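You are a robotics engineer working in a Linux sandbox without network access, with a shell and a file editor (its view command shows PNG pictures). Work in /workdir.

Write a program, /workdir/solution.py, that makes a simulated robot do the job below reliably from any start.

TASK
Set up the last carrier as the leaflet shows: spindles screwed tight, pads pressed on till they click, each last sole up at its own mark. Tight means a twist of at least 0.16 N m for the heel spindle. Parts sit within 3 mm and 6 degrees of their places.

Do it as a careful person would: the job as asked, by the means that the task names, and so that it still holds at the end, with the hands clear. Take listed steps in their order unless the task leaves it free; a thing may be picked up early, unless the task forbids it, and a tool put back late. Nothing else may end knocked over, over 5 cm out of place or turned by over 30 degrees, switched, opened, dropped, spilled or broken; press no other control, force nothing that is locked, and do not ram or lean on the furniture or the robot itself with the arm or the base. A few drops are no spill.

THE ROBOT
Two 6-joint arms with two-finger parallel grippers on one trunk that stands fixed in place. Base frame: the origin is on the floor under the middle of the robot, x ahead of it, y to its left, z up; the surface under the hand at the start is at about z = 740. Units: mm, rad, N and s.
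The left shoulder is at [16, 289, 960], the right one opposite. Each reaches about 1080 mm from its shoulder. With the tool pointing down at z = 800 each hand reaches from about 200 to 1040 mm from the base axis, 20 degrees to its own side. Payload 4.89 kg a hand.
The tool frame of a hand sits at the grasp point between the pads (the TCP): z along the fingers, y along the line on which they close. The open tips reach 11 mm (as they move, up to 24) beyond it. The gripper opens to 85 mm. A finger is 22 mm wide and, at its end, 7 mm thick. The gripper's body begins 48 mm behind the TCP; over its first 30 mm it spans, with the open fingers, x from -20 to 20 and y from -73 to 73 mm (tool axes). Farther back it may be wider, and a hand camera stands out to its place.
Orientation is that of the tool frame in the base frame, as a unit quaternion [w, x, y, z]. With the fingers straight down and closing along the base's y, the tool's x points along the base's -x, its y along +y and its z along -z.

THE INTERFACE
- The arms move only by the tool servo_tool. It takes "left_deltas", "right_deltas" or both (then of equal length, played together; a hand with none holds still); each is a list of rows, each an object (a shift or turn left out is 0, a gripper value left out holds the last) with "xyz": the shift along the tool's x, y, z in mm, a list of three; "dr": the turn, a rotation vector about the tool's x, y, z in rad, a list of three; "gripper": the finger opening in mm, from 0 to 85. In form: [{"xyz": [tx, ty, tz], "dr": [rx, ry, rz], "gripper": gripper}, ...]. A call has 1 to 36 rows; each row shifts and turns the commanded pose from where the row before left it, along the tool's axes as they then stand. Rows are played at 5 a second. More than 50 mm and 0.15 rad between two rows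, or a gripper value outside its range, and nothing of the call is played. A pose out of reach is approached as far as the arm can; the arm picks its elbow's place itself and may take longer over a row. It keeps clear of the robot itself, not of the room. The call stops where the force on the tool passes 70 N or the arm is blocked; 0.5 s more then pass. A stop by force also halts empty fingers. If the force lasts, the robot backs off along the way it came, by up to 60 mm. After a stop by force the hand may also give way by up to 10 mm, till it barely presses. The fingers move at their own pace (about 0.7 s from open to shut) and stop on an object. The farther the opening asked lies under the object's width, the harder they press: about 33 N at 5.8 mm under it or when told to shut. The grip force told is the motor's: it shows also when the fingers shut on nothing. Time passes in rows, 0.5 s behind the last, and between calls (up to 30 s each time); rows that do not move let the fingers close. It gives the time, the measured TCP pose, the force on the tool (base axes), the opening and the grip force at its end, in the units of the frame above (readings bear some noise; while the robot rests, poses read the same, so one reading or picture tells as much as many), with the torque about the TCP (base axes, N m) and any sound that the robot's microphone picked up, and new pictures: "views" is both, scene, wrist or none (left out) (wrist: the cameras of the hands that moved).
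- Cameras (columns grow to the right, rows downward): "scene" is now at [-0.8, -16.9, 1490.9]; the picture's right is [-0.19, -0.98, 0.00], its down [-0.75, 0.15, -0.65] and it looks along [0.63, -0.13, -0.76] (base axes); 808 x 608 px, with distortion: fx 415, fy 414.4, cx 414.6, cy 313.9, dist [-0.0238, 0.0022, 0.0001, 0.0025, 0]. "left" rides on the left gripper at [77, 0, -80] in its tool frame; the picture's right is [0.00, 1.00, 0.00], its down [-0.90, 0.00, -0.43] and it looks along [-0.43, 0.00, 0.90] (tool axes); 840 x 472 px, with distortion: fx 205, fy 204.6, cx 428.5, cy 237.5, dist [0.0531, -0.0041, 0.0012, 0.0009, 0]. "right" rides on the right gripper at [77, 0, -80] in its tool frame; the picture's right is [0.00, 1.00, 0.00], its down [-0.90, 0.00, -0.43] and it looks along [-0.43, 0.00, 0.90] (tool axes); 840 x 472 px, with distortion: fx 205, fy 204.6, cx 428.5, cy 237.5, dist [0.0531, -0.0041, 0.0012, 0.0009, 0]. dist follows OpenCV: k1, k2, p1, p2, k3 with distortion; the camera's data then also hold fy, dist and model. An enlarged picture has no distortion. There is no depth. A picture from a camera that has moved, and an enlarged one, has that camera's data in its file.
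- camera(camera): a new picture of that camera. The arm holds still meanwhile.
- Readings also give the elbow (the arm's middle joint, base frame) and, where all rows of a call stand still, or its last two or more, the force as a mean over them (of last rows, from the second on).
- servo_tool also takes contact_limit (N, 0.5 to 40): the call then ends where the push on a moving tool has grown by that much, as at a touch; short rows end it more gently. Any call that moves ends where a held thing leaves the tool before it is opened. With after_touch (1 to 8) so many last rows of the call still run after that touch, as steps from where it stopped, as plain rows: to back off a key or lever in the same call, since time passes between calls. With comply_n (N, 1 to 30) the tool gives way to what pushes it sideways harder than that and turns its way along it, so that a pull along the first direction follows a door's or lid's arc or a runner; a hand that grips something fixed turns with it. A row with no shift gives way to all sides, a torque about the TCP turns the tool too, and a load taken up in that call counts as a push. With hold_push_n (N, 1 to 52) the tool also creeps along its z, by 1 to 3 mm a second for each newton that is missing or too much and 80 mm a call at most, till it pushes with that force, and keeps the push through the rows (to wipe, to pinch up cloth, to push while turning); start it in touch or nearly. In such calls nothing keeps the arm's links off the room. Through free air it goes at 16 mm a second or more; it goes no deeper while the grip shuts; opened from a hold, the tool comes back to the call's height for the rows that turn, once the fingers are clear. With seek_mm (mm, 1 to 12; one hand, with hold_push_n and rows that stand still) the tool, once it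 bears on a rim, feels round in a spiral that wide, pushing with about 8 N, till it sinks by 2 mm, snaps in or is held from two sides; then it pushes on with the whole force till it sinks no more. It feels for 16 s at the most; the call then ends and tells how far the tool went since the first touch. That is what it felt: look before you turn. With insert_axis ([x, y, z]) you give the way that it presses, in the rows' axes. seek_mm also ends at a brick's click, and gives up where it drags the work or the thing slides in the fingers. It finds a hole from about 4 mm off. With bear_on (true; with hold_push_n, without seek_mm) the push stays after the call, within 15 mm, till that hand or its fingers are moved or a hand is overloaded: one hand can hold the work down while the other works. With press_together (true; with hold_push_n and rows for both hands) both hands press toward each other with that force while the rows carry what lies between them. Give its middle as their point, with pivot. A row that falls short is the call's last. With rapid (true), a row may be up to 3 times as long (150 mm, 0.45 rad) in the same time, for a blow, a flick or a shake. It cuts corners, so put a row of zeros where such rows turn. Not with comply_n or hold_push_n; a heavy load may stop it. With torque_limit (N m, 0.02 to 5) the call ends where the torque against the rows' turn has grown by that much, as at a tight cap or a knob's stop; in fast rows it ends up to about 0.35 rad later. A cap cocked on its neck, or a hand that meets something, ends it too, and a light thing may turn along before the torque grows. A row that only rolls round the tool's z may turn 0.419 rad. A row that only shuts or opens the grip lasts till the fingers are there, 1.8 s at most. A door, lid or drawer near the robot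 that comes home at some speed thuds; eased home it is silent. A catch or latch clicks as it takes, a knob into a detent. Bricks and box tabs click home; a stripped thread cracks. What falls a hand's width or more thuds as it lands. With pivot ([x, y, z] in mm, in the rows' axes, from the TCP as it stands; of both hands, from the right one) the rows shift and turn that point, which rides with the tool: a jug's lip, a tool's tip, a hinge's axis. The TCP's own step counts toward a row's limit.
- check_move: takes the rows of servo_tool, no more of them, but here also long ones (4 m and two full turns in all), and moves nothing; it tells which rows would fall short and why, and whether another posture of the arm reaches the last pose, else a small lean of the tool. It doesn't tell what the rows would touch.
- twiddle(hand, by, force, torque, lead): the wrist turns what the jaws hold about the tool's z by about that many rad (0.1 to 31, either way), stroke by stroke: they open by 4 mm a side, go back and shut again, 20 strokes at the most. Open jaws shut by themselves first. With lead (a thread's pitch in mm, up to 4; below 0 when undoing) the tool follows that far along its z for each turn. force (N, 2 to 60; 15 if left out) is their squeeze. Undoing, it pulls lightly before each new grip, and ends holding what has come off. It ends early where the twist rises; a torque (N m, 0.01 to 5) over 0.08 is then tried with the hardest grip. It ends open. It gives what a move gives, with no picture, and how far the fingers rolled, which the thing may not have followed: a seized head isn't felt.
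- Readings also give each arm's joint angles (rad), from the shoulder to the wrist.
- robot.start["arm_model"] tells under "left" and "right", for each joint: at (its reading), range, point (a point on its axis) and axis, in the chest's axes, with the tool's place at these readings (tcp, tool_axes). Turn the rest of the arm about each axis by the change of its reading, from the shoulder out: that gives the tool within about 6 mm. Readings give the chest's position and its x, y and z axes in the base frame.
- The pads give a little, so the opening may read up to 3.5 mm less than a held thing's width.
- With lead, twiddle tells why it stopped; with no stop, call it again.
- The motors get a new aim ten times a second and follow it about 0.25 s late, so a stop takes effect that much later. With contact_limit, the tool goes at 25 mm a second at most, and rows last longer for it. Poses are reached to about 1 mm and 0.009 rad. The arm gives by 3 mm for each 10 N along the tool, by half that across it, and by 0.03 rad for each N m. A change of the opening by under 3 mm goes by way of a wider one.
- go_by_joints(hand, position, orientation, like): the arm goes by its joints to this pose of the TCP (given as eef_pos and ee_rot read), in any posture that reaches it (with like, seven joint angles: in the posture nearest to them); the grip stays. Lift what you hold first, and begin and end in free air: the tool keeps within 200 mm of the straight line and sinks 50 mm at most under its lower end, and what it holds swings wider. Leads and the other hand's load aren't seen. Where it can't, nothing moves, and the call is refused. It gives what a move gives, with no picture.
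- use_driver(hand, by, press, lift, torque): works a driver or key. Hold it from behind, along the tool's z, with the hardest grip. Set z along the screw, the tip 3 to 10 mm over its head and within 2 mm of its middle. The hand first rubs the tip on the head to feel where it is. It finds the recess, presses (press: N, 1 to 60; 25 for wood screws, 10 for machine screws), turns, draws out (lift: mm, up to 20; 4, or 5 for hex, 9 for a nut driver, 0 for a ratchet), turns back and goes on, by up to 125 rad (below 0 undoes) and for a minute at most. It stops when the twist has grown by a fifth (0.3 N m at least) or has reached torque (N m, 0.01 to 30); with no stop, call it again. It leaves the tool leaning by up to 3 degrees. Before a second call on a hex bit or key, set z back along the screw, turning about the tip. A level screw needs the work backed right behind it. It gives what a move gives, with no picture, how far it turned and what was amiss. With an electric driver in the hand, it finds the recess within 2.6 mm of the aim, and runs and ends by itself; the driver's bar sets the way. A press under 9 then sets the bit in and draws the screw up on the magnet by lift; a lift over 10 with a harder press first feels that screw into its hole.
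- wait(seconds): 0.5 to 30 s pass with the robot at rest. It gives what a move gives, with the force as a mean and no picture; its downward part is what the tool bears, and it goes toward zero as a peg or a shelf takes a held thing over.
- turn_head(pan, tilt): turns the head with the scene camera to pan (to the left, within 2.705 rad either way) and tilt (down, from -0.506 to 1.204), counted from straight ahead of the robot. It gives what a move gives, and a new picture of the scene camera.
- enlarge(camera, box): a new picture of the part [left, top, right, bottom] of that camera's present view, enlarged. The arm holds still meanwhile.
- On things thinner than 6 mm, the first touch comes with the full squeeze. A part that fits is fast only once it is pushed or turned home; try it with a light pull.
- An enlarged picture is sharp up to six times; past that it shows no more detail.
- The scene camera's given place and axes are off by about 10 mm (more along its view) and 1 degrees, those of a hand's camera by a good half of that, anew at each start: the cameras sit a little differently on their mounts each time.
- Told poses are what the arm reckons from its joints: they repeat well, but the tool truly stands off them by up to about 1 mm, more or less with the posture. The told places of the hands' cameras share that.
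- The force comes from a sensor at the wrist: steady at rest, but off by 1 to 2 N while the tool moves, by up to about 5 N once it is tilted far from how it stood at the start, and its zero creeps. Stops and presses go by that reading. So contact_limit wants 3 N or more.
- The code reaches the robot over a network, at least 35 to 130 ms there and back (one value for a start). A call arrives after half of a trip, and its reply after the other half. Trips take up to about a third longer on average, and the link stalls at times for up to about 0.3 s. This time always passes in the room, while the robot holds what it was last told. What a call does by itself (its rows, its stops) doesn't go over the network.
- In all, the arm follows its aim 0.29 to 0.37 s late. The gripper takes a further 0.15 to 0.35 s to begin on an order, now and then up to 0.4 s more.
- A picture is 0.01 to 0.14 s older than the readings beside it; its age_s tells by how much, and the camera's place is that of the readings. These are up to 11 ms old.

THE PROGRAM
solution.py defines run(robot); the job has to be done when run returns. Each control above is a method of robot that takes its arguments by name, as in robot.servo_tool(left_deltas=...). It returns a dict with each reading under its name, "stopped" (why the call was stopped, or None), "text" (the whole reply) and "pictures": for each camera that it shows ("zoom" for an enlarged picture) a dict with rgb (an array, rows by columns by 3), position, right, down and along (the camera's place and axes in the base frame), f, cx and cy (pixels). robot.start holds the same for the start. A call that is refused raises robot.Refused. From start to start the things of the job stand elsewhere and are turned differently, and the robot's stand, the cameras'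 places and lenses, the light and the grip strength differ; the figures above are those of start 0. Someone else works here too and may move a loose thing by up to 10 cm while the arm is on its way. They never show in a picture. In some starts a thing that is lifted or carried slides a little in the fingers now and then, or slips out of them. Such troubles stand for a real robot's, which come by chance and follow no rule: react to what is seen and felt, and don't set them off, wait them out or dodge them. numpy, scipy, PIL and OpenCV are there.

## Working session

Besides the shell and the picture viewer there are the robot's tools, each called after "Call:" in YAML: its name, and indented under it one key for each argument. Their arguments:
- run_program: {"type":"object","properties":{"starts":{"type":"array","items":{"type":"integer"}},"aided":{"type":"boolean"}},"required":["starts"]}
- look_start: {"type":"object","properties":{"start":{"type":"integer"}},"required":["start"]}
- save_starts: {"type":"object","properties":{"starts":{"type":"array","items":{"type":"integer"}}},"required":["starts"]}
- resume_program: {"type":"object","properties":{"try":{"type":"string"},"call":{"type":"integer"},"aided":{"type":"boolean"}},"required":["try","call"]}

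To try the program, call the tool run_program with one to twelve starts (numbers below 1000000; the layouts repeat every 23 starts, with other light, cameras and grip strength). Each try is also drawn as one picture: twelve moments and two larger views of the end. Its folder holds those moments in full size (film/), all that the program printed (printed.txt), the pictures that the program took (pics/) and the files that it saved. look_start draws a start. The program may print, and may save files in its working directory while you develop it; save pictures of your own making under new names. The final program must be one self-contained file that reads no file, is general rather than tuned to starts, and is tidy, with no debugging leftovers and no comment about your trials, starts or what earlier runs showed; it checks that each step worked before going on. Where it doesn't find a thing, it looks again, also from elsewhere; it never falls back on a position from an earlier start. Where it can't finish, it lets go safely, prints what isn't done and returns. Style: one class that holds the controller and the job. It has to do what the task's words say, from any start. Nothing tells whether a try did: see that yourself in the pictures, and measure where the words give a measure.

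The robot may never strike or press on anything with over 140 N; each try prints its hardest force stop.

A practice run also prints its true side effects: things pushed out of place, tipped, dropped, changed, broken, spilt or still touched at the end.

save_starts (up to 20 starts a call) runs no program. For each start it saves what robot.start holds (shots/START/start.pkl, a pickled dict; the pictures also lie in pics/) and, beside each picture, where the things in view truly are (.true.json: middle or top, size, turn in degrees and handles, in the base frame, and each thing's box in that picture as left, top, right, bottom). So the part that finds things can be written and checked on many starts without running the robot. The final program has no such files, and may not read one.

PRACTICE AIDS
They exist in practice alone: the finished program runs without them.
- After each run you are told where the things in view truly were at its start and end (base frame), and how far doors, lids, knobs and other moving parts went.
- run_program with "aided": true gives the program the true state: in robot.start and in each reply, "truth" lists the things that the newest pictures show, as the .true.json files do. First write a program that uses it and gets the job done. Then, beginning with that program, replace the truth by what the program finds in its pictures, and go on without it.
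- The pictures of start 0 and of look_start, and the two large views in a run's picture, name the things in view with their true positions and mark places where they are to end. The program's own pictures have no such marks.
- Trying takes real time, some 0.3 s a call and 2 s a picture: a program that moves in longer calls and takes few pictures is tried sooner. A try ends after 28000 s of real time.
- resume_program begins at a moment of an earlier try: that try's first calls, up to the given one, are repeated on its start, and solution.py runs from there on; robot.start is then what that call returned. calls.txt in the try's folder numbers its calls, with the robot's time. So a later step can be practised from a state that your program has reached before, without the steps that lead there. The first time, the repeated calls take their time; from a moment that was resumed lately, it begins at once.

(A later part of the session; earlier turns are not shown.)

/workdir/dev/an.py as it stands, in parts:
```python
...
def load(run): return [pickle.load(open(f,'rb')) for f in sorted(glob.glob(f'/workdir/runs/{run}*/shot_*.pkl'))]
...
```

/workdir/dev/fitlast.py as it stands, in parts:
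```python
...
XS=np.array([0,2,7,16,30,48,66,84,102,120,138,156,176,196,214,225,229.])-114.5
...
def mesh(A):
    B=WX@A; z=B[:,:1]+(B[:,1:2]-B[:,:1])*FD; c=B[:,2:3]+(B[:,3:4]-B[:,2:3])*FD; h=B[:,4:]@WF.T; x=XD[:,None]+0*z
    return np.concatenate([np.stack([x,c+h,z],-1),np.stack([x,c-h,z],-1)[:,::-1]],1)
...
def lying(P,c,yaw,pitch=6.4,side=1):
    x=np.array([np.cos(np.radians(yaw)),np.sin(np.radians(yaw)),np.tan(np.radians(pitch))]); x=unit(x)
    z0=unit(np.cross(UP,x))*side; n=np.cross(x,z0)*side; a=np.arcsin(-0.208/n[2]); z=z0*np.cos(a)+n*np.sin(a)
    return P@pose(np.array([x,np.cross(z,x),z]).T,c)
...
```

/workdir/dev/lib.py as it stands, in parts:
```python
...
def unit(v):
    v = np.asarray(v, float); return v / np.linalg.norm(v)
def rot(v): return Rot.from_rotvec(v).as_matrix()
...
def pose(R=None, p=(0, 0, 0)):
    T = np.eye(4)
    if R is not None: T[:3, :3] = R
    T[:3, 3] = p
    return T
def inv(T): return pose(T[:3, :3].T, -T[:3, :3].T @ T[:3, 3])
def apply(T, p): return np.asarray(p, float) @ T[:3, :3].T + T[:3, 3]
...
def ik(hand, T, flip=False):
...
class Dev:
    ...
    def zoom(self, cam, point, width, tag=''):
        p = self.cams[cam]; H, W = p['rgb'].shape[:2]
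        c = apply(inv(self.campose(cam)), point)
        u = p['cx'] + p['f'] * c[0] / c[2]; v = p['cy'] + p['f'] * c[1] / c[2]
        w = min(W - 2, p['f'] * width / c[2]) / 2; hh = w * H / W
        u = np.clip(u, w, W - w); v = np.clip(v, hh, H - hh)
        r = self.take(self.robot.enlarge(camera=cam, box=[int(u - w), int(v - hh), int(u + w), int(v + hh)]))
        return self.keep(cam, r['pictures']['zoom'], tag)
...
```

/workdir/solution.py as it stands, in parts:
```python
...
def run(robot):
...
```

Call:
run_program:
  starts: [2,3,6,8]
  aided: true

```text
start 2: the program ran to its end; ended at 107 s after 42 calls; force stops 0; side effects: none; picture: runs/010_start2/film.png
truly, at the start (base frame, mm): carrier plate middle [690.0, -68.0, 763.0], turned -135.0 degrees; toe post middle [378.0, -123.0, 799.0], turned -135.0 degrees; left-foot yellow last middle [892.0, 127.0, 779.0], turned -53.0 degrees; toe post middle [335.0, -166.0, 799.0], turned -135.0 degrees; right-foot yellow last middle [403.0, -362.0, 779.0], turned -37.0 degrees; toe post middle [293.0, -208.0, 799.0], turned -135.0 degrees; left-foot blue last middle [984.0, 218.0, 779.0], turned -53.0 degrees; toe post middle [250.0, -250.0, 799.0], turned -135.0 degrees; right-foot blue last middle [496.0, -269.0, 779.0], turned -37.0 degrees; lot tag middle [561.0, 61.0, 774.0], turned -135.0 degrees; heel spindle middle [873.0, 372.0, 800.0], turned -135.0 degrees; toe pad middle [660.0, 206.0, 757.0], turned 66.0 degrees; heel spindle middle [830.0, 329.0, 800.0], turned -135.0 degrees; toe pad middle [681.0, 148.0, 757.0], turned 176.0 degrees; heel spindle middle [788.0, 287.0, 800.0], turned -135.0 degrees; toe pad middle [536.0, 4.0, 757.0], turned 124.0 degrees
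truly, at the end (base frame, mm): carrier plate middle [690.0, -68.0, 763.0], turned -135.0 degrees; toe post middle [378.0, -123.0, 799.0], turned -135.0 degrees; left-foot yellow last middle [892.0, 127.0, 779.0], turned -53.0 degrees; toe post middle [335.0, -166.0, 799.0], turned -135.0 degrees; right-foot yellow last middle [403.0, -362.0, 779.0], turned -37.0 degrees; toe post middle [293.0, -208.0, 799.0], turned -135.0 degrees; left-foot blue last middle [984.0, 218.0, 779.0], turned -53.0 degrees; toe post middle [250.0, -250.0, 799.0], turned -135.0 degrees; right-foot blue last middle [499.0, -264.0, 779.0], turned -37.0 degrees; lot tag middle [561.0, 61.0, 774.0], turned -135.0 degrees; heel spindle middle [873.0, 372.0, 800.0], turned -135.0 degrees; toe pad middle [660.0, 206.0, 757.0], turned 66.0 degrees; heel spindle middle [830.0, 329.0, 800.0], turned -135.0 degrees; toe pad middle [681.0, 148.0, 757.0], turned 176.0 degrees; heel spindle middle [788.0, 287.0, 800.0], turned -135.0 degrees; toe pad middle [536.0, 4.0, 757.0], turned 124.0 degrees
grip -4 24 0 w 69.8 69.1 30.2 pitch 6 tilt 102 c0 [ 2. 14.  2.] c [ 3. 14.  2.] None
grip 3 24 0 w 64.1 64.1 31.8 pitch 7 tilt 102 c0 [ 9. 12.  2.] c [10. 15.  2.] None
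grip 10 20 0 w 59.8 59.8 32.8 pitch 5 tilt 102 c0 [16. 14.  2.] c [15. 16.  2.] None
grip 25 12 0 w 56.5 55.4 32.9 pitch 5 tilt 105 c0 [29. 17.  2.] c [30. 17.  3.] None

start 3: the program ran to its end; ended at 112 s after 42 calls; force stops 1, the hardest at 93 N; side effects: none; picture: runs/010_start3/film.png
truly, at the start (base frame, mm): carrier plate middle [832.0, -68.0, 763.0], turned -135.0 degrees; toe post middle [519.0, -123.0, 799.0], turned -135.0 degrees; left-foot yellow last middle [1033.0, 127.0, 779.0], turned -53.0 degrees; toe post middle [477.0, -166.0, 799.0], turned -135.0 degrees; right-foot yellow last middle [545.0, -362.0, 779.0], turned -37.0 degrees; toe post middle [434.0, -208.0, 799.0], turned -135.0 degrees; left-foot blue last middle [1125.0, 218.0, 779.0], turned -53.0 degrees; toe post middle [392.0, -250.0, 799.0], turned -135.0 degrees; right-foot blue last middle [637.0, -269.0, 779.0], turned -37.0 degrees; lot tag middle [703.0, 61.0, 774.0], turned -135.0 degrees; heel spindle middle [1014.0, 372.0, 800.0], turned -135.0 degrees; toe pad middle [868.0, 189.0, 757.0], turned -20.0 degrees; heel spindle middle [972.0, 329.0, 800.0], turned -135.0 degrees; toe pad middle [728.0, 114.0, 757.0], turned -30.0 degrees; heel spindle middle [929.0, 287.0, 800.0], turned -135.0 degrees; toe pad middle [663.0, 22.0, 757.0], turned 76.0 degrees
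truly, at the end (base frame, mm): carrier plate middle [832.0, -68.0, 763.0], turned -135.0 degrees; toe post middle [521.0, -116.0, 801.0], turned -138.0 degrees; left-foot yellow last middle [1033.0, 127.0, 779.0], turned -53.0 degrees; toe post middle [477.0, -166.0, 799.0], turned -135.0 degrees; right-foot yellow last middle [545.0, -362.0, 779.0], turned -37.0 degrees; toe post middle [434.0, -208.0, 799.0], turned -135.0 degrees; left-foot blue last middle [1125.0, 218.0, 779.0], turned -53.0 degrees; toe post middle [392.0, -250.0, 799.0], turned -135.0 degrees; right-foot blue last middle [634.0, -255.0, 779.0], turned -33.0 degrees; lot tag middle [703.0, 61.0, 774.0], turned -135.0 degrees; heel spindle middle [1014.0, 372.0, 800.0], turned -135.0 degrees; toe pad middle [868.0, 189.0, 757.0], turned -20.0 degrees; heel spindle middle [972.0, 329.0, 800.0], turned -135.0 degrees; toe pad middle [728.0, 114.0, 757.0], turned -30.0 degrees; heel spindle middle [929.0, 287.0, 800.0], turned -135.0 degrees; toe pad middle [663.0, 22.0, 757.0], turned 76.0 degrees
grip -8 20 0 w 75.6 65.0 41.0 pitch 25 tilt 111 c0 [-4. 13.  2.] c [11. 16.  8.] None
go right err [-2.31 -0.78 -6.82] [1.36 2.68 2.3 ] F [-3.3, -3.2, 15.8] None
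go right err [ 2.05 -0.13  7.  ] [ 2.93 -3.38  0.49] F [0.3, -0.3, -0.6] None
grip 0 30 0 w 67.3 65.0 41.7 pitch 6 tilt 102 c0 [ 7. 12.  2.] c [ 9. 16.  3.] None
grip 3 15 0 w 65.4 60.8 37.3 pitch 21 tilt 109 c0 [ 7. 14.  2.] c [17. 16.  5.] None
go right err [  1.22   0.16 -10.48] [-5.51 -8.12 -8.56] F [0.8, -1.4, 2.9] stopped in row 6 (right hand): the force on the tool changed by as much as was asked; the commanded pose now lies on the row's line, as far along as the tool got
go right err [-54.95 -13.42  46.73] [11.92 14.4   6.1 ] F [3.3, -1.8, 23.5] stopped in row 4 (right hand): the held thing left the tool; the commanded pose is now the measured one
grip 10 20 0.7 w 69.2 47.5 42.7 pitch 4 tilt 106 c0 [-11. -14.  -8.] c [-36. -18.  21.] stopped in row 4 (right hand): the held thing left the tool; the commanded pose is now the measured one
go right err [ 26.7    1.92 -22.31] [24.3  52.08 25.38] F [-3.2, 0.8, 6.6] stopped in row 4 (right hand): the force on the tool passed its limit at 93 N (the readings are from after the stop); the commanded pose is now the measured one
go right err [-1.84  2.21  3.7 ] [19.37  4.96 11.26] F [-0.4, 0.1, -0.7] None

start 6: the program ran to its end; ended at 112 s after 42 calls; force stops 4, the hardest at 82 N; side effects: none; picture: runs/010_start6/film.png
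truly, at the start (base frame, mm): carrier plate middle [761.0, -68.0, 763.0], turned -135.0 degrees; toe post middle [448.0, -123.0, 799.0], turned -135.0 degrees; left-foot yellow last middle [963.0, 127.0, 779.0], turned -53.0 degrees; toe post middle [406.0, -166.0, 799.0], turned -135.0 degrees; right-foot yellow last middle [474.0, -362.0, 779.0], turned -37.0 degrees; toe post middle [363.0, -208.0, 799.0], turned -135.0 degrees; left-foot blue last middle [1054.0, 218.0, 779.0], turned -53.0 degrees; toe post middle [321.0, -250.0, 799.0], turned -135.0 degrees; right-foot blue last middle [566.0, -269.0, 779.0], turned -37.0 degrees; lot tag middle [632.0, 61.0, 774.0], turned -135.0 degrees; heel spindle middle [943.0, 372.0, 800.0], turned -135.0 degrees; toe pad middle [726.0, 193.0, 757.0], turned -138.0 degrees; heel spindle middle [901.0, 329.0, 800.0], turned -135.0 degrees; toe pad middle [694.0, 155.0, 757.0], turned 127.0 degrees; heel spindle middle [858.0, 287.0, 800.0], turned -135.0 degrees; toe pad middle [525.0, -11.0, 757.0], turned 170.0 degrees
truly, at the end (base frame, mm): carrier plate middle [761.0, -68.0, 763.0], turned -135.0 degrees; toe post middle [449.0, -123.0, 799.0], turned -136.0 degrees; left-foot yellow last middle [963.0, 127.0, 779.0], turned -53.0 degrees; toe post middle [406.0, -166.0, 799.0], turned -135.0 degrees; right-foot yellow last middle [474.0, -362.0, 779.0], turned -37.0 degrees; toe post middle [363.0, -208.0, 799.0], turned -135.0 degrees; left-foot blue last middle [1054.0, 218.0, 779.0], turned -53.0 degrees; toe post middle [321.0, -250.0, 799.0], turned -135.0 degrees; right-foot blue last middle [582.0, -317.0, 779.0], turned -41.0 degrees; lot tag middle [632.0, 61.0, 774.0], turned -135.0 degrees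; heel spindle middle [943.0, 372.0, 800.0], turned -135.0 degrees; toe pad middle [726.0, 193.0, 757.0], turned -138.0 degrees; heel spindle middle [901.0, 329.0, 800.0], turned -135.0 degrees; toe pad middle [694.0, 155.0, 757.0], turned 127.0 degrees; heel spindle middle [859.0, 287.0, 800.0], turned -135.0 degrees; toe pad middle [525.0, -11.0, 757.0], turned 170.0 degrees
row's line, as far along as the tool got
go right err [-78.27 -15.95   3.59] [-19.02   4.97  -4.69] F [-1.2, -0.2, 6.2] stopped in row 3 (right hand): the force on the tool passed its limit at 70 N (the readings are from after the stop); the commanded pose is now the measured one
grip -4 24 0.7 w 22.8 22.4 0.7 pitch 7 tilt 102 c0 [  0. -14.   1.] c [ -4. -14.  70.] stopped in row 3 (right hand): the force on the tool passed its limit at 70 N (the readings are from after the stop); the commanded pose is now the measured one
go right err [ 18.1   -1.58 -41.74] [-36.11  44.39 -33.49] F [2.2, 0.0, 7.1] stopped in row 5 (right hand): the force on the tool passed its limit at 78 N (the readings are from after the stop); the commanded pose is now the measured one
go right err [  1.45  -0.23 -56.51] [-3.26  1.43  0.96] F [0.3, -1.1, 4.8] stopped in row 4 (right hand): the force on the tool changed by as much as was asked; the commanded pose now lies on the row's line, as far along as the tool got
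go right err [-75.12 -16.77   7.76] [-13.89   6.79  -7.53] F [1.6, -0.1, 6.4] stopped in row 3 (right hand): the force on the tool passed its limit at 70 N (the readings are from after the stop); the commanded pose is now the measured one
grip 3 24 0.7 w 22.8 22.8 0.1 pitch 6 tilt 102 c0 [ -5. -12.  -3.] c [ -7. -12.  69.] stopped in row 3 (right hand): the force on the tool passed its limit at 70 N (the readings are from after the stop); the commanded pose is now the measured one
go right err [ 14.    -1.07 -47.8 ] [-32.31  16.67  -6.28] F [0.4, -1.0, 7.5] stopped in row 5 (right hand): the force on the tool passed its limit at 82 N (the readings are from after the stop); the commanded pose is now the measured one
go right err [ 0.48 -0.07 -6.  ] [-1.28  1.78 -1.37] F [-0.1, -2.5, 4.1] stopped in row 6 (right hand): the force on the tool changed by as much as was asked; the commanded pose now lies on the row's line, as far along as the tool got
go right err [-57.05 -14.38  52.23] [-3.05 15.46 11.81] F [3.7, -5.0, 8.0] stopped in row 4 (right hand): the held thing left the tool; the commanded pose is now the measured one
grip 20 15 0.7 w 66.8 50.4 23.8 pitch 5 tilt 105 c0 [-18. -16. -14.] c [-41. -18.   9.] stopped in row 4 (right hand): the held thing left the tool; the commanded pose is now the measured one
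go right err [ 8.12  5.5  -7.74] [ -5.54 -15.97 -22.69] F [-12.5, -14.4, 48.3] None
go right err [ 1.91  2.   17.5 ] [ -9.5  -17.71  11.26] F [-0.6, 0.1, -0.4] None

start 8: the program ran to its end; ended at 118 s after 42 calls; force stops 4, the hardest at 84 N; side effects: none; picture: runs/010_start8/film.png
truly, at the start (base frame, mm): carrier plate middle [690.0, -68.0, 763.0], turned -135.0 degrees; toe post middle [378.0, -123.0, 799.0], turned -135.0 degrees; left-foot yellow last middle [892.0, 127.0, 779.0], turned -53.0 degrees; toe post middle [335.0, -166.0, 799.0], turned -135.0 degrees; right-foot yellow last middle [403.0, -362.0, 779.0], turned -37.0 degrees; toe post middle [293.0, -208.0, 799.0], turned -135.0 degrees; left-foot blue last middle [984.0, 218.0, 779.0], turned -53.0 degrees; toe post middle [250.0, -250.0, 799.0], turned -135.0 degrees; right-foot blue last middle [496.0, -269.0, 779.0], turned -37.0 degrees; lot tag middle [561.0, 61.0, 774.0], turned -135.0 degrees; heel spindle middle [873.0, 372.0, 800.0], turned -135.0 degrees; toe pad middle [732.0, 182.0, 757.0], turned -141.0 degrees; heel spindle middle [830.0, 329.0, 800.0], turned -135.0 degrees; toe pad middle [612.0, 149.0, 757.0], turned 113.0 degrees; heel spindle middle [788.0, 287.0, 800.0], turned -135.0 degrees; toe pad middle [513.0, -23.0, 757.0], turned -173.0 degrees
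truly, at the end (base frame, mm): carrier plate middle [691.0, -68.0, 763.0], turned -135.0 degrees; toe post middle [378.0, -123.0, 799.0], turned -135.0 degrees; left-foot yellow last middle [892.0, 127.0, 779.0], turned -53.0 degrees; toe post middle [335.0, -166.0, 799.0], turned -135.0 degrees; right-foot yellow last middle [403.0, -362.0, 779.0], turned -37.0 degrees; toe post middle [293.0, -208.0, 799.0], turned -135.0 degrees; left-foot blue last middle [984.0, 218.0, 779.0], turned -53.0 degrees; toe post middle [250.0, -250.0, 799.0], turned -135.0 degrees; right-foot blue last middle [546.0, -278.0, 779.0], turned -40.0 degrees; lot tag middle [562.0, 61.0, 774.0], turned -135.0 degrees; heel spindle middle [873.0, 372.0, 800.0], turned -135.0 degrees; toe pad middle [732.0, 182.0, 757.0], turned -141.0 degrees; heel spindle middle [830.0, 329.0, 800.0], turned -135.0 degrees; toe pad middle [612.0, 149.0, 757.0], turned 113.0 degrees; heel spindle middle [788.0, 287.0, 800.0], turned -135.0 degrees; toe pad middle [513.0, -23.0, 757.0], turned -173.0 degrees
s on the row's line, as far along as the tool got
go right err [-56.36 -18.06  34.89] [-41.35  -6.15   3.7 ] F [-5.6, 5.2, 8.9] stopped in row 4 (right hand): the force on the tool passed its limit at 76 N (the readings are from after the stop); the commanded pose is now the measured one
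grip 0 24 0.5 w 52.9 54.3 2.5 pitch 6 tilt 102 c0 [ -4. -13.  -0.] c [ -4. -30.  56.] stopped in row 4 (right hand): the force on the tool passed its limit at 76 N (the readings are from after the stop); the commanded pose is now the measured one
go right err [ 12.68   1.54 -43.32] [-29.73  -3.24  -4.33] F [-5.5, 8.8, 14.6] stopped in row 5 (right hand): the force on the tool passed its limit at 80 N (the readings are from after the stop); the commanded pose is now the measured one
go right err [-2.9  -1.96  5.8 ] [-3.7   1.53 -7.67] F [0.2, 0.1, 0.2] None
go right err [  0.73   0.18 -48.08] [-3.52  0.88 -2.3 ] F [0.0, 1.5, 0.8] stopped in row 4 (right hand): the force on the tool changed by as much as was asked; the commanded pose now lies on the row's line, as far along as the tool got
go right err [-49.26 -16.66  32.6 ] [-29.99  18.23 -10.86] F [-12.6, -1.2, 19.7] stopped in row 4 (right hand): the force on the tool passed its limit at 84 N (the readings are from after the stop); the commanded pose is now the measured one
grip -8 24 0.5 w 50.5 55.6 0.2 pitch 7 tilt 101 c0 [  3. -13.   4.] c [  5. -32.  60.] stopped in row 4 (right hand): the force on the tool passed its limit at 84 N (the readings are from after the stop); the commanded pose is now the measured one
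go right err [ 17.87  -1.18 -40.89] [-22.77   9.3  -11.13] F [-1.3, 6.9, 12.4] stopped in row 6 (right hand): the force on the tool passed its limit at 70 N (the readings are from after the stop); the commanded pose is now the measured one
go right err [-1.13 -1.89  4.1 ] [-3.38 -2.93 -8.42] F [0.3, 0.0, 0.0] None
go right err [ 1.4  -0.05 -2.77] [-3.94 -2.93 -6.73] F [-2.8, 2.7, 4.6] None
go right err [-50.35 -16.5   63.05] [14.76 10.27 12.65] F [1.3, -0.2, 25.3] stopped in row 3 (right hand): the held thing left the tool; the commanded pose is now the measured one
grip 6 24 0.5 w 73.2 59.7 21.1 pitch 6 tilt 103 c0 [-10. -13.  -4.] c [-28. -14.  18.] stopped in row 3 (right hand): the held thing left the tool; the commanded pose is now the measured one
go right err [ 6.52  0.45 -5.39] [-24.75 -14.7  -25.69] F [4.5, -6.3, 50.6] None
go right err [ 5.8 -5.  19.7] [-13.65 -22.49   9.41] F [-0.2, 0.1, 0.2] None
```

```bash
cd /workdir/dev && cat > a11.py <<'E'
from fitlast import *
import itertools
A,T,P=pickle.load(open('lastmodel.pkl','rb')); N=mesh(A)
from scipy.ndimage import zoom
N=np.concatenate([N,N[:,:1]],1); sole=np.linspace(N[:,-2],N[:,-1],10,axis=1); top=np.linspace(N[:,12],N[:,13],5,axis=1)
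N=np.concatenate([N[:,:12],top,N[:,14:-2],sole[:,:-1]],1); N=zoom(N,(2.5,1,1),order=1); N[...,1]*=-1   # left last
nr=np.cross(np.gradient(N,axis=0),np.roll(N,-1,1)-np.roll(N,1,1)); nr/=np.linalg.norm(nr,axis=-1,keepdims=True); X=N.reshape(-1,3); nr=nr.reshape(-1,3)
if nr[X[:,2].argmax(),2]<0: nr=-nr
COM=np.array([-15.2,-1.4,-12.9])
def ext(w): return 11+np.sqrt(57**2-max(0,w/2-5)**2)-43
def grip(x0,z0,dep,lam,beta,gam,L):
    up=np.sign(L[2,1]); z=np.array([0,-up,0.]); R=np.array([[1,0,0],np.cross(z,[1,0,0]),z]).T   # tool x toward toe
    R=rot([0,0,up*lam])@R; R=R@rot([gam,0,0]); R=R@rot([0,0,-np.sign(R[2,1])*beta])
    return pose(R,np.array([x0,0,z0])+dep*R[:,2])
def contact(G):
    Y=apply(inv(G),X); n=nr@G[:3,:3]; e=ext(85)
    m=(np.abs(Y[:,0])<13)&(Y[:,2]<e+2)&(Y[:,2]>e-75)
    if m.sum()<5: return None
    free=85-(Y[m,1].max()-Y[m,1].min()); w=75
    for i in range(2):
        e=ext(w); m=np.flatnonzero((np.abs(Y[:,0])<11)&(Y[:,2]<e)&(Y[:,2]>e-50)); a=m[Y[m,1].argmax()]; b=m[Y[m,1].argmin()]; w=Y[a,1]-Y[b,1]
    u=unit(Y[a]-Y[b]); c=apply(inv(G),COM); off=np.cross(c-Y[b],u)
    return dict(free=free,w=w,wedge=np.degrees(np.arccos(-n[a]@n[b])),a=X[a].round(),b=X[b].round(),mid=(Y[a,1]+Y[b,1])/2,za=Y[a,2]-e,zb=Y[b,2]-e)
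if __name__=='__main__':
    P=pose(rot([0,0,np.radians(-135)]),[832,-68,0])
    for name,c in (('yellow',[-280,4.5,779.4]),('blue',[-410,4.5,779.4])):
        L=lying(P,c,82,side=-1); print(name,L[:3,:3].round(2).tolist())
        for lam in (0,0.15,0.3,0.45,0.6,0.75,0.9,1.05):
            best=[]
            for x0,dep,beta,gam in itertools.product((-12,-8,-4,0,4,10,16),(-24,-18,-12,-6,0,6),(0.2,0.3,0.42,0.55),(-0.3,-0.15,0,0.15,0.3)):
                G=grip(x0,-13-0.4*(x0+4),dep,lam,beta,gam,L); q=ik('left',L@G)
                if q is None or q[2]<0.15 or abs(q[5])>3.03: continue
                k=contact(G)
                if k and k['free']>3: best.append((k['wedge'],x0,dep,beta,gam,q[2],q[5],k))
            best.sort(key=lambda t:t[0]); print(lam,len(best))
            for b in best[:2]: print('    ',np.round(b[:7],2),{k:np.round(v).tolist() for k,v in b[7].items()})
E
time python3 a11.py
```

```text
yellow [[0.6, -0.23, -0.77], [-0.79, -0.04, -0.61], [0.11, 0.97, -0.21]]
0 0
0.15 74
     [ 36.45   4.   -12.     0.2    0.3    0.21   2.6 ] {'free': 12.0, 'w': 72.0, 'wedge': 36.0, 'a': [3.0, -14.0, 19.0], 'b': [-17.0, 27.0, -42.0], 'mid': 0.0, 'za': -2.0, 'zb': -25.0}
     [ 36.84   4.   -12.     0.3    0.3    0.21   2.7 ] {'free': 14.0, 'w': 70.0, 'wedge': 37.0, 'a': [6.0, -14.0, 15.0], 'b': [-21.0, 27.0, -41.0], 'mid': -2.0, 'za': -1.0, 'zb': -26.0}
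0.3 288
     [12.84 16.    0.    0.3   0.3   0.24  2.71] {'free': 22.0, 'w': 63.0, 'wedge': 13.0, 'a': [37.0, -19.0, -2.0], 'b': [-13.0, 28.0, -42.0], 'mid': -4.0, 'za': -1.0, 'zb': -46.0}
     [15.91 10.    6.    0.42  0.3   0.28  2.82] {'free': 15.0, 'w': 69.0, 'wedge': 16.0, 'a': [38.0, -20.0, -3.0], 'b': [-22.0, 27.0, -41.0], 'mid': -4.0, 'za': -2.0, 'zb': -50.0}
0.45 412
     [ 0.04 16.    6.    0.55  0.15  0.3   2.95] {'free': 15.0, 'w': 65.0, 'wedge': 0.0, 'a': [46.0, -5.0, -4.0], 'b': [-21.0, 15.0, -41.0], 'mid': -2.0, 'za': -9.0, 'zb': -50.0}
     [ 0.43 16.    6.    0.55  0.3   0.4   2.98] {'free': 5.0, 'w': 72.0, 'wedge': 0.0, 'a': [48.0, -14.0, -4.0], 'b': [-24.0, 15.0, -41.0], 'mid': -4.0, 'za': -1.0, 'zb': -45.0}
0.6 443
     [ 0.2  16.    6.    0.42  0.3   0.5   2.88] {'free': 11.0, 'w': 67.0, 'wedge': 0.0, 'a': [48.0, -14.0, -4.0], 'b': [-22.0, 15.0, -41.0], 'mid': -3.0, 'za': -0.0, 'zb': -50.0}
     [ 0.41 16.    6.    0.42  0.15  0.45  2.84] {'free': 22.0, 'w': 58.0, 'wedge': 0.0, 'a': [44.0, -5.0, -3.0], 'b': [-17.0, 9.0, -42.0], 'mid': -2.0, 'za': -9.0, 'zb': -48.0}
0.75 432
     [ 1.14 16.    6.    0.55  0.15  0.49  3.01] {'free': 9.0, 'w': 64.0, 'wedge': 1.0, 'a': [46.0, 3.0, -4.0], 'b': [-22.0, 3.0, -41.0], 'mid': -2.0, 'za': -9.0, 'zb': -49.0}
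     [ 1.52 16.    6.    0.42  0.3   0.53  2.93] {'free': 4.0, 'w': 68.0, 'wedge': 2.0, 'a': [52.0, -6.0, -4.0], 'b': [-24.0, 9.0, -41.0], 'mid': -2.0, 'za': -1.0, 'zb': -49.0}
0.9 362
     [ 2.59 16.    6.    0.3   0.3   0.5   2.88] {'free': 7.0, 'w': 62.0, 'wedge': 3.0, 'a': [50.0, -5.0, -4.0], 'b': [-19.0, 3.0, -42.0], 'mid': -2.0, 'za': -1.0, 'zb': -46.0}
     [ 8.56 16.    6.    0.55  0.    0.36  3.  ] {'free': 20.0, 'w': 65.0, 'wedge': 9.0, 'a': [40.0, 11.0, -3.0], 'b': [15.0, -35.0, -47.0], 'mid': -5.0, 'za': -12.0, 'zb': -3.0}
1.05 237
     [37.8   0.    6.    0.42  0.    0.41  2.94] {'free': 7.0, 'w': 74.0, 'wedge': 38.0, 'a': [-3.0, 8.0, 22.0], 'b': [6.0, -33.0, -45.0], 'mid': -1.0, 'za': -28.0, 'zb': -0.0}
     [ 39.36  -8.   -12.     0.55  -0.15   0.52   2.93] {'free': 7.0, 'w': 75.0, 'wedge': 39.0, 'a': [-6.0, 10.0, 22.0], 'b': [-22.0, -27.0, -41.0], 'mid': -4.0, 'za': -1.0, 'zb': -6.0}
blue [[0.6, -0.23, -0.77], [-0.79, -0.04, -0.61], [0.11, 0.97, -0.21]]
0 0
0.15 0
0.3 0
0.45 0
0.6 0
0.75 0
0.9 0
1.05 0
real	0m1.927s
user	0m1.956s
sys	0m0.067s
```

```bash
cd /workdir
mkdir -p src && cat > build.sh <<'E'
#!/bin/bash
cd /workdir; cat src/p*.py > job.py
if [ -n "$1" ]; then cat job.py dev/wrap.py "$@" > solution.py; else cp job.py solution.py; fi
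python3 -m py_compile solution.py && wc -l solution.py
E
chmod +x build.sh
cd dev && python3 - <<'E'
import pickle, numpy as np
A,T,P=pickle.load(open('lastmodel.pkl','rb'))
from fitlast import XS
A[:,4:]=A[:,4:].clip(0.3)
for x,r in zip(XS,A): print('    ['+', '.join(f'{v:.1f}' for v in np.r_[x,r])+'],')
E
```

```text
    [-114.5, -26.5, -14.4, -1.4, -1.8, 3.8, 5.2, 7.4, 6.3, 2.4, 1.0, 0.3],
    [-112.5, -35.9, -2.8, -1.7, -1.9, 7.5, 9.1, 11.5, 11.1, 8.0, 4.3, 0.3],
    [-107.5, -46.1, 15.4, -1.4, -1.9, 14.1, 17.0, 19.2, 17.8, 12.9, 7.0, 0.3],
    [-98.5, -48.1, 36.5, -0.5, -1.6, 21.7, 24.1, 23.0, 19.0, 14.0, 8.7, 4.7],
    [-84.5, -48.7, 44.9, -0.3, -1.7, 24.7, 27.4, 26.9, 20.7, 14.9, 11.4, 8.5],
    [-66.5, -46.9, 48.6, -0.1, -0.9, 25.8, 28.4, 28.4, 23.2, 16.7, 12.0, 9.6],
    [-48.5, -43.7, 50.2, 0.0, 0.6, 25.8, 28.4, 28.8, 24.2, 18.0, 13.2, 10.0],
    [-30.5, -41.3, 48.9, 0.1, 2.3, 26.3, 29.4, 29.5, 25.0, 18.5, 13.9, 9.8],
    [-12.5, -42.2, 35.8, 0.1, 3.6, 28.1, 31.6, 31.4, 27.6, 19.4, 13.1, 9.5],
    [5.5, -45.1, 16.1, 0.0, 4.3, 32.8, 35.7, 35.9, 31.4, 22.2, 15.2, 9.5],
    [23.5, -48.1, 1.9, -0.1, 4.1, 37.3, 39.5, 40.2, 36.1, 27.2, 18.8, 12.1],
    [41.5, -46.1, -3.2, 0.4, 4.8, 38.6, 41.8, 41.3, 39.0, 32.1, 24.2, 15.8],
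    [61.5, -37.1, -3.5, 2.3, 6.4, 37.0, 39.1, 39.0, 37.1, 33.1, 27.4, 20.6],
    [81.5, -24.7, -0.1, 4.5, 8.0, 33.3, 34.7, 34.8, 33.4, 31.2, 28.4, 23.5],
    [99.5, -13.5, 5.1, 6.5, 9.0, 29.4, 30.7, 30.5, 29.5, 27.9, 26.5, 23.7],
    [110.5, -4.3, 6.9, 7.9, 9.5, 27.2, 27.2, 26.7, 25.9, 24.8, 22.9, 20.8],
    [114.5, 0.2, 3.1, 8.5, 9.7, 19.9, 19.9, 19.9, 19.5, 18.8, 18.0, 17.4],
```

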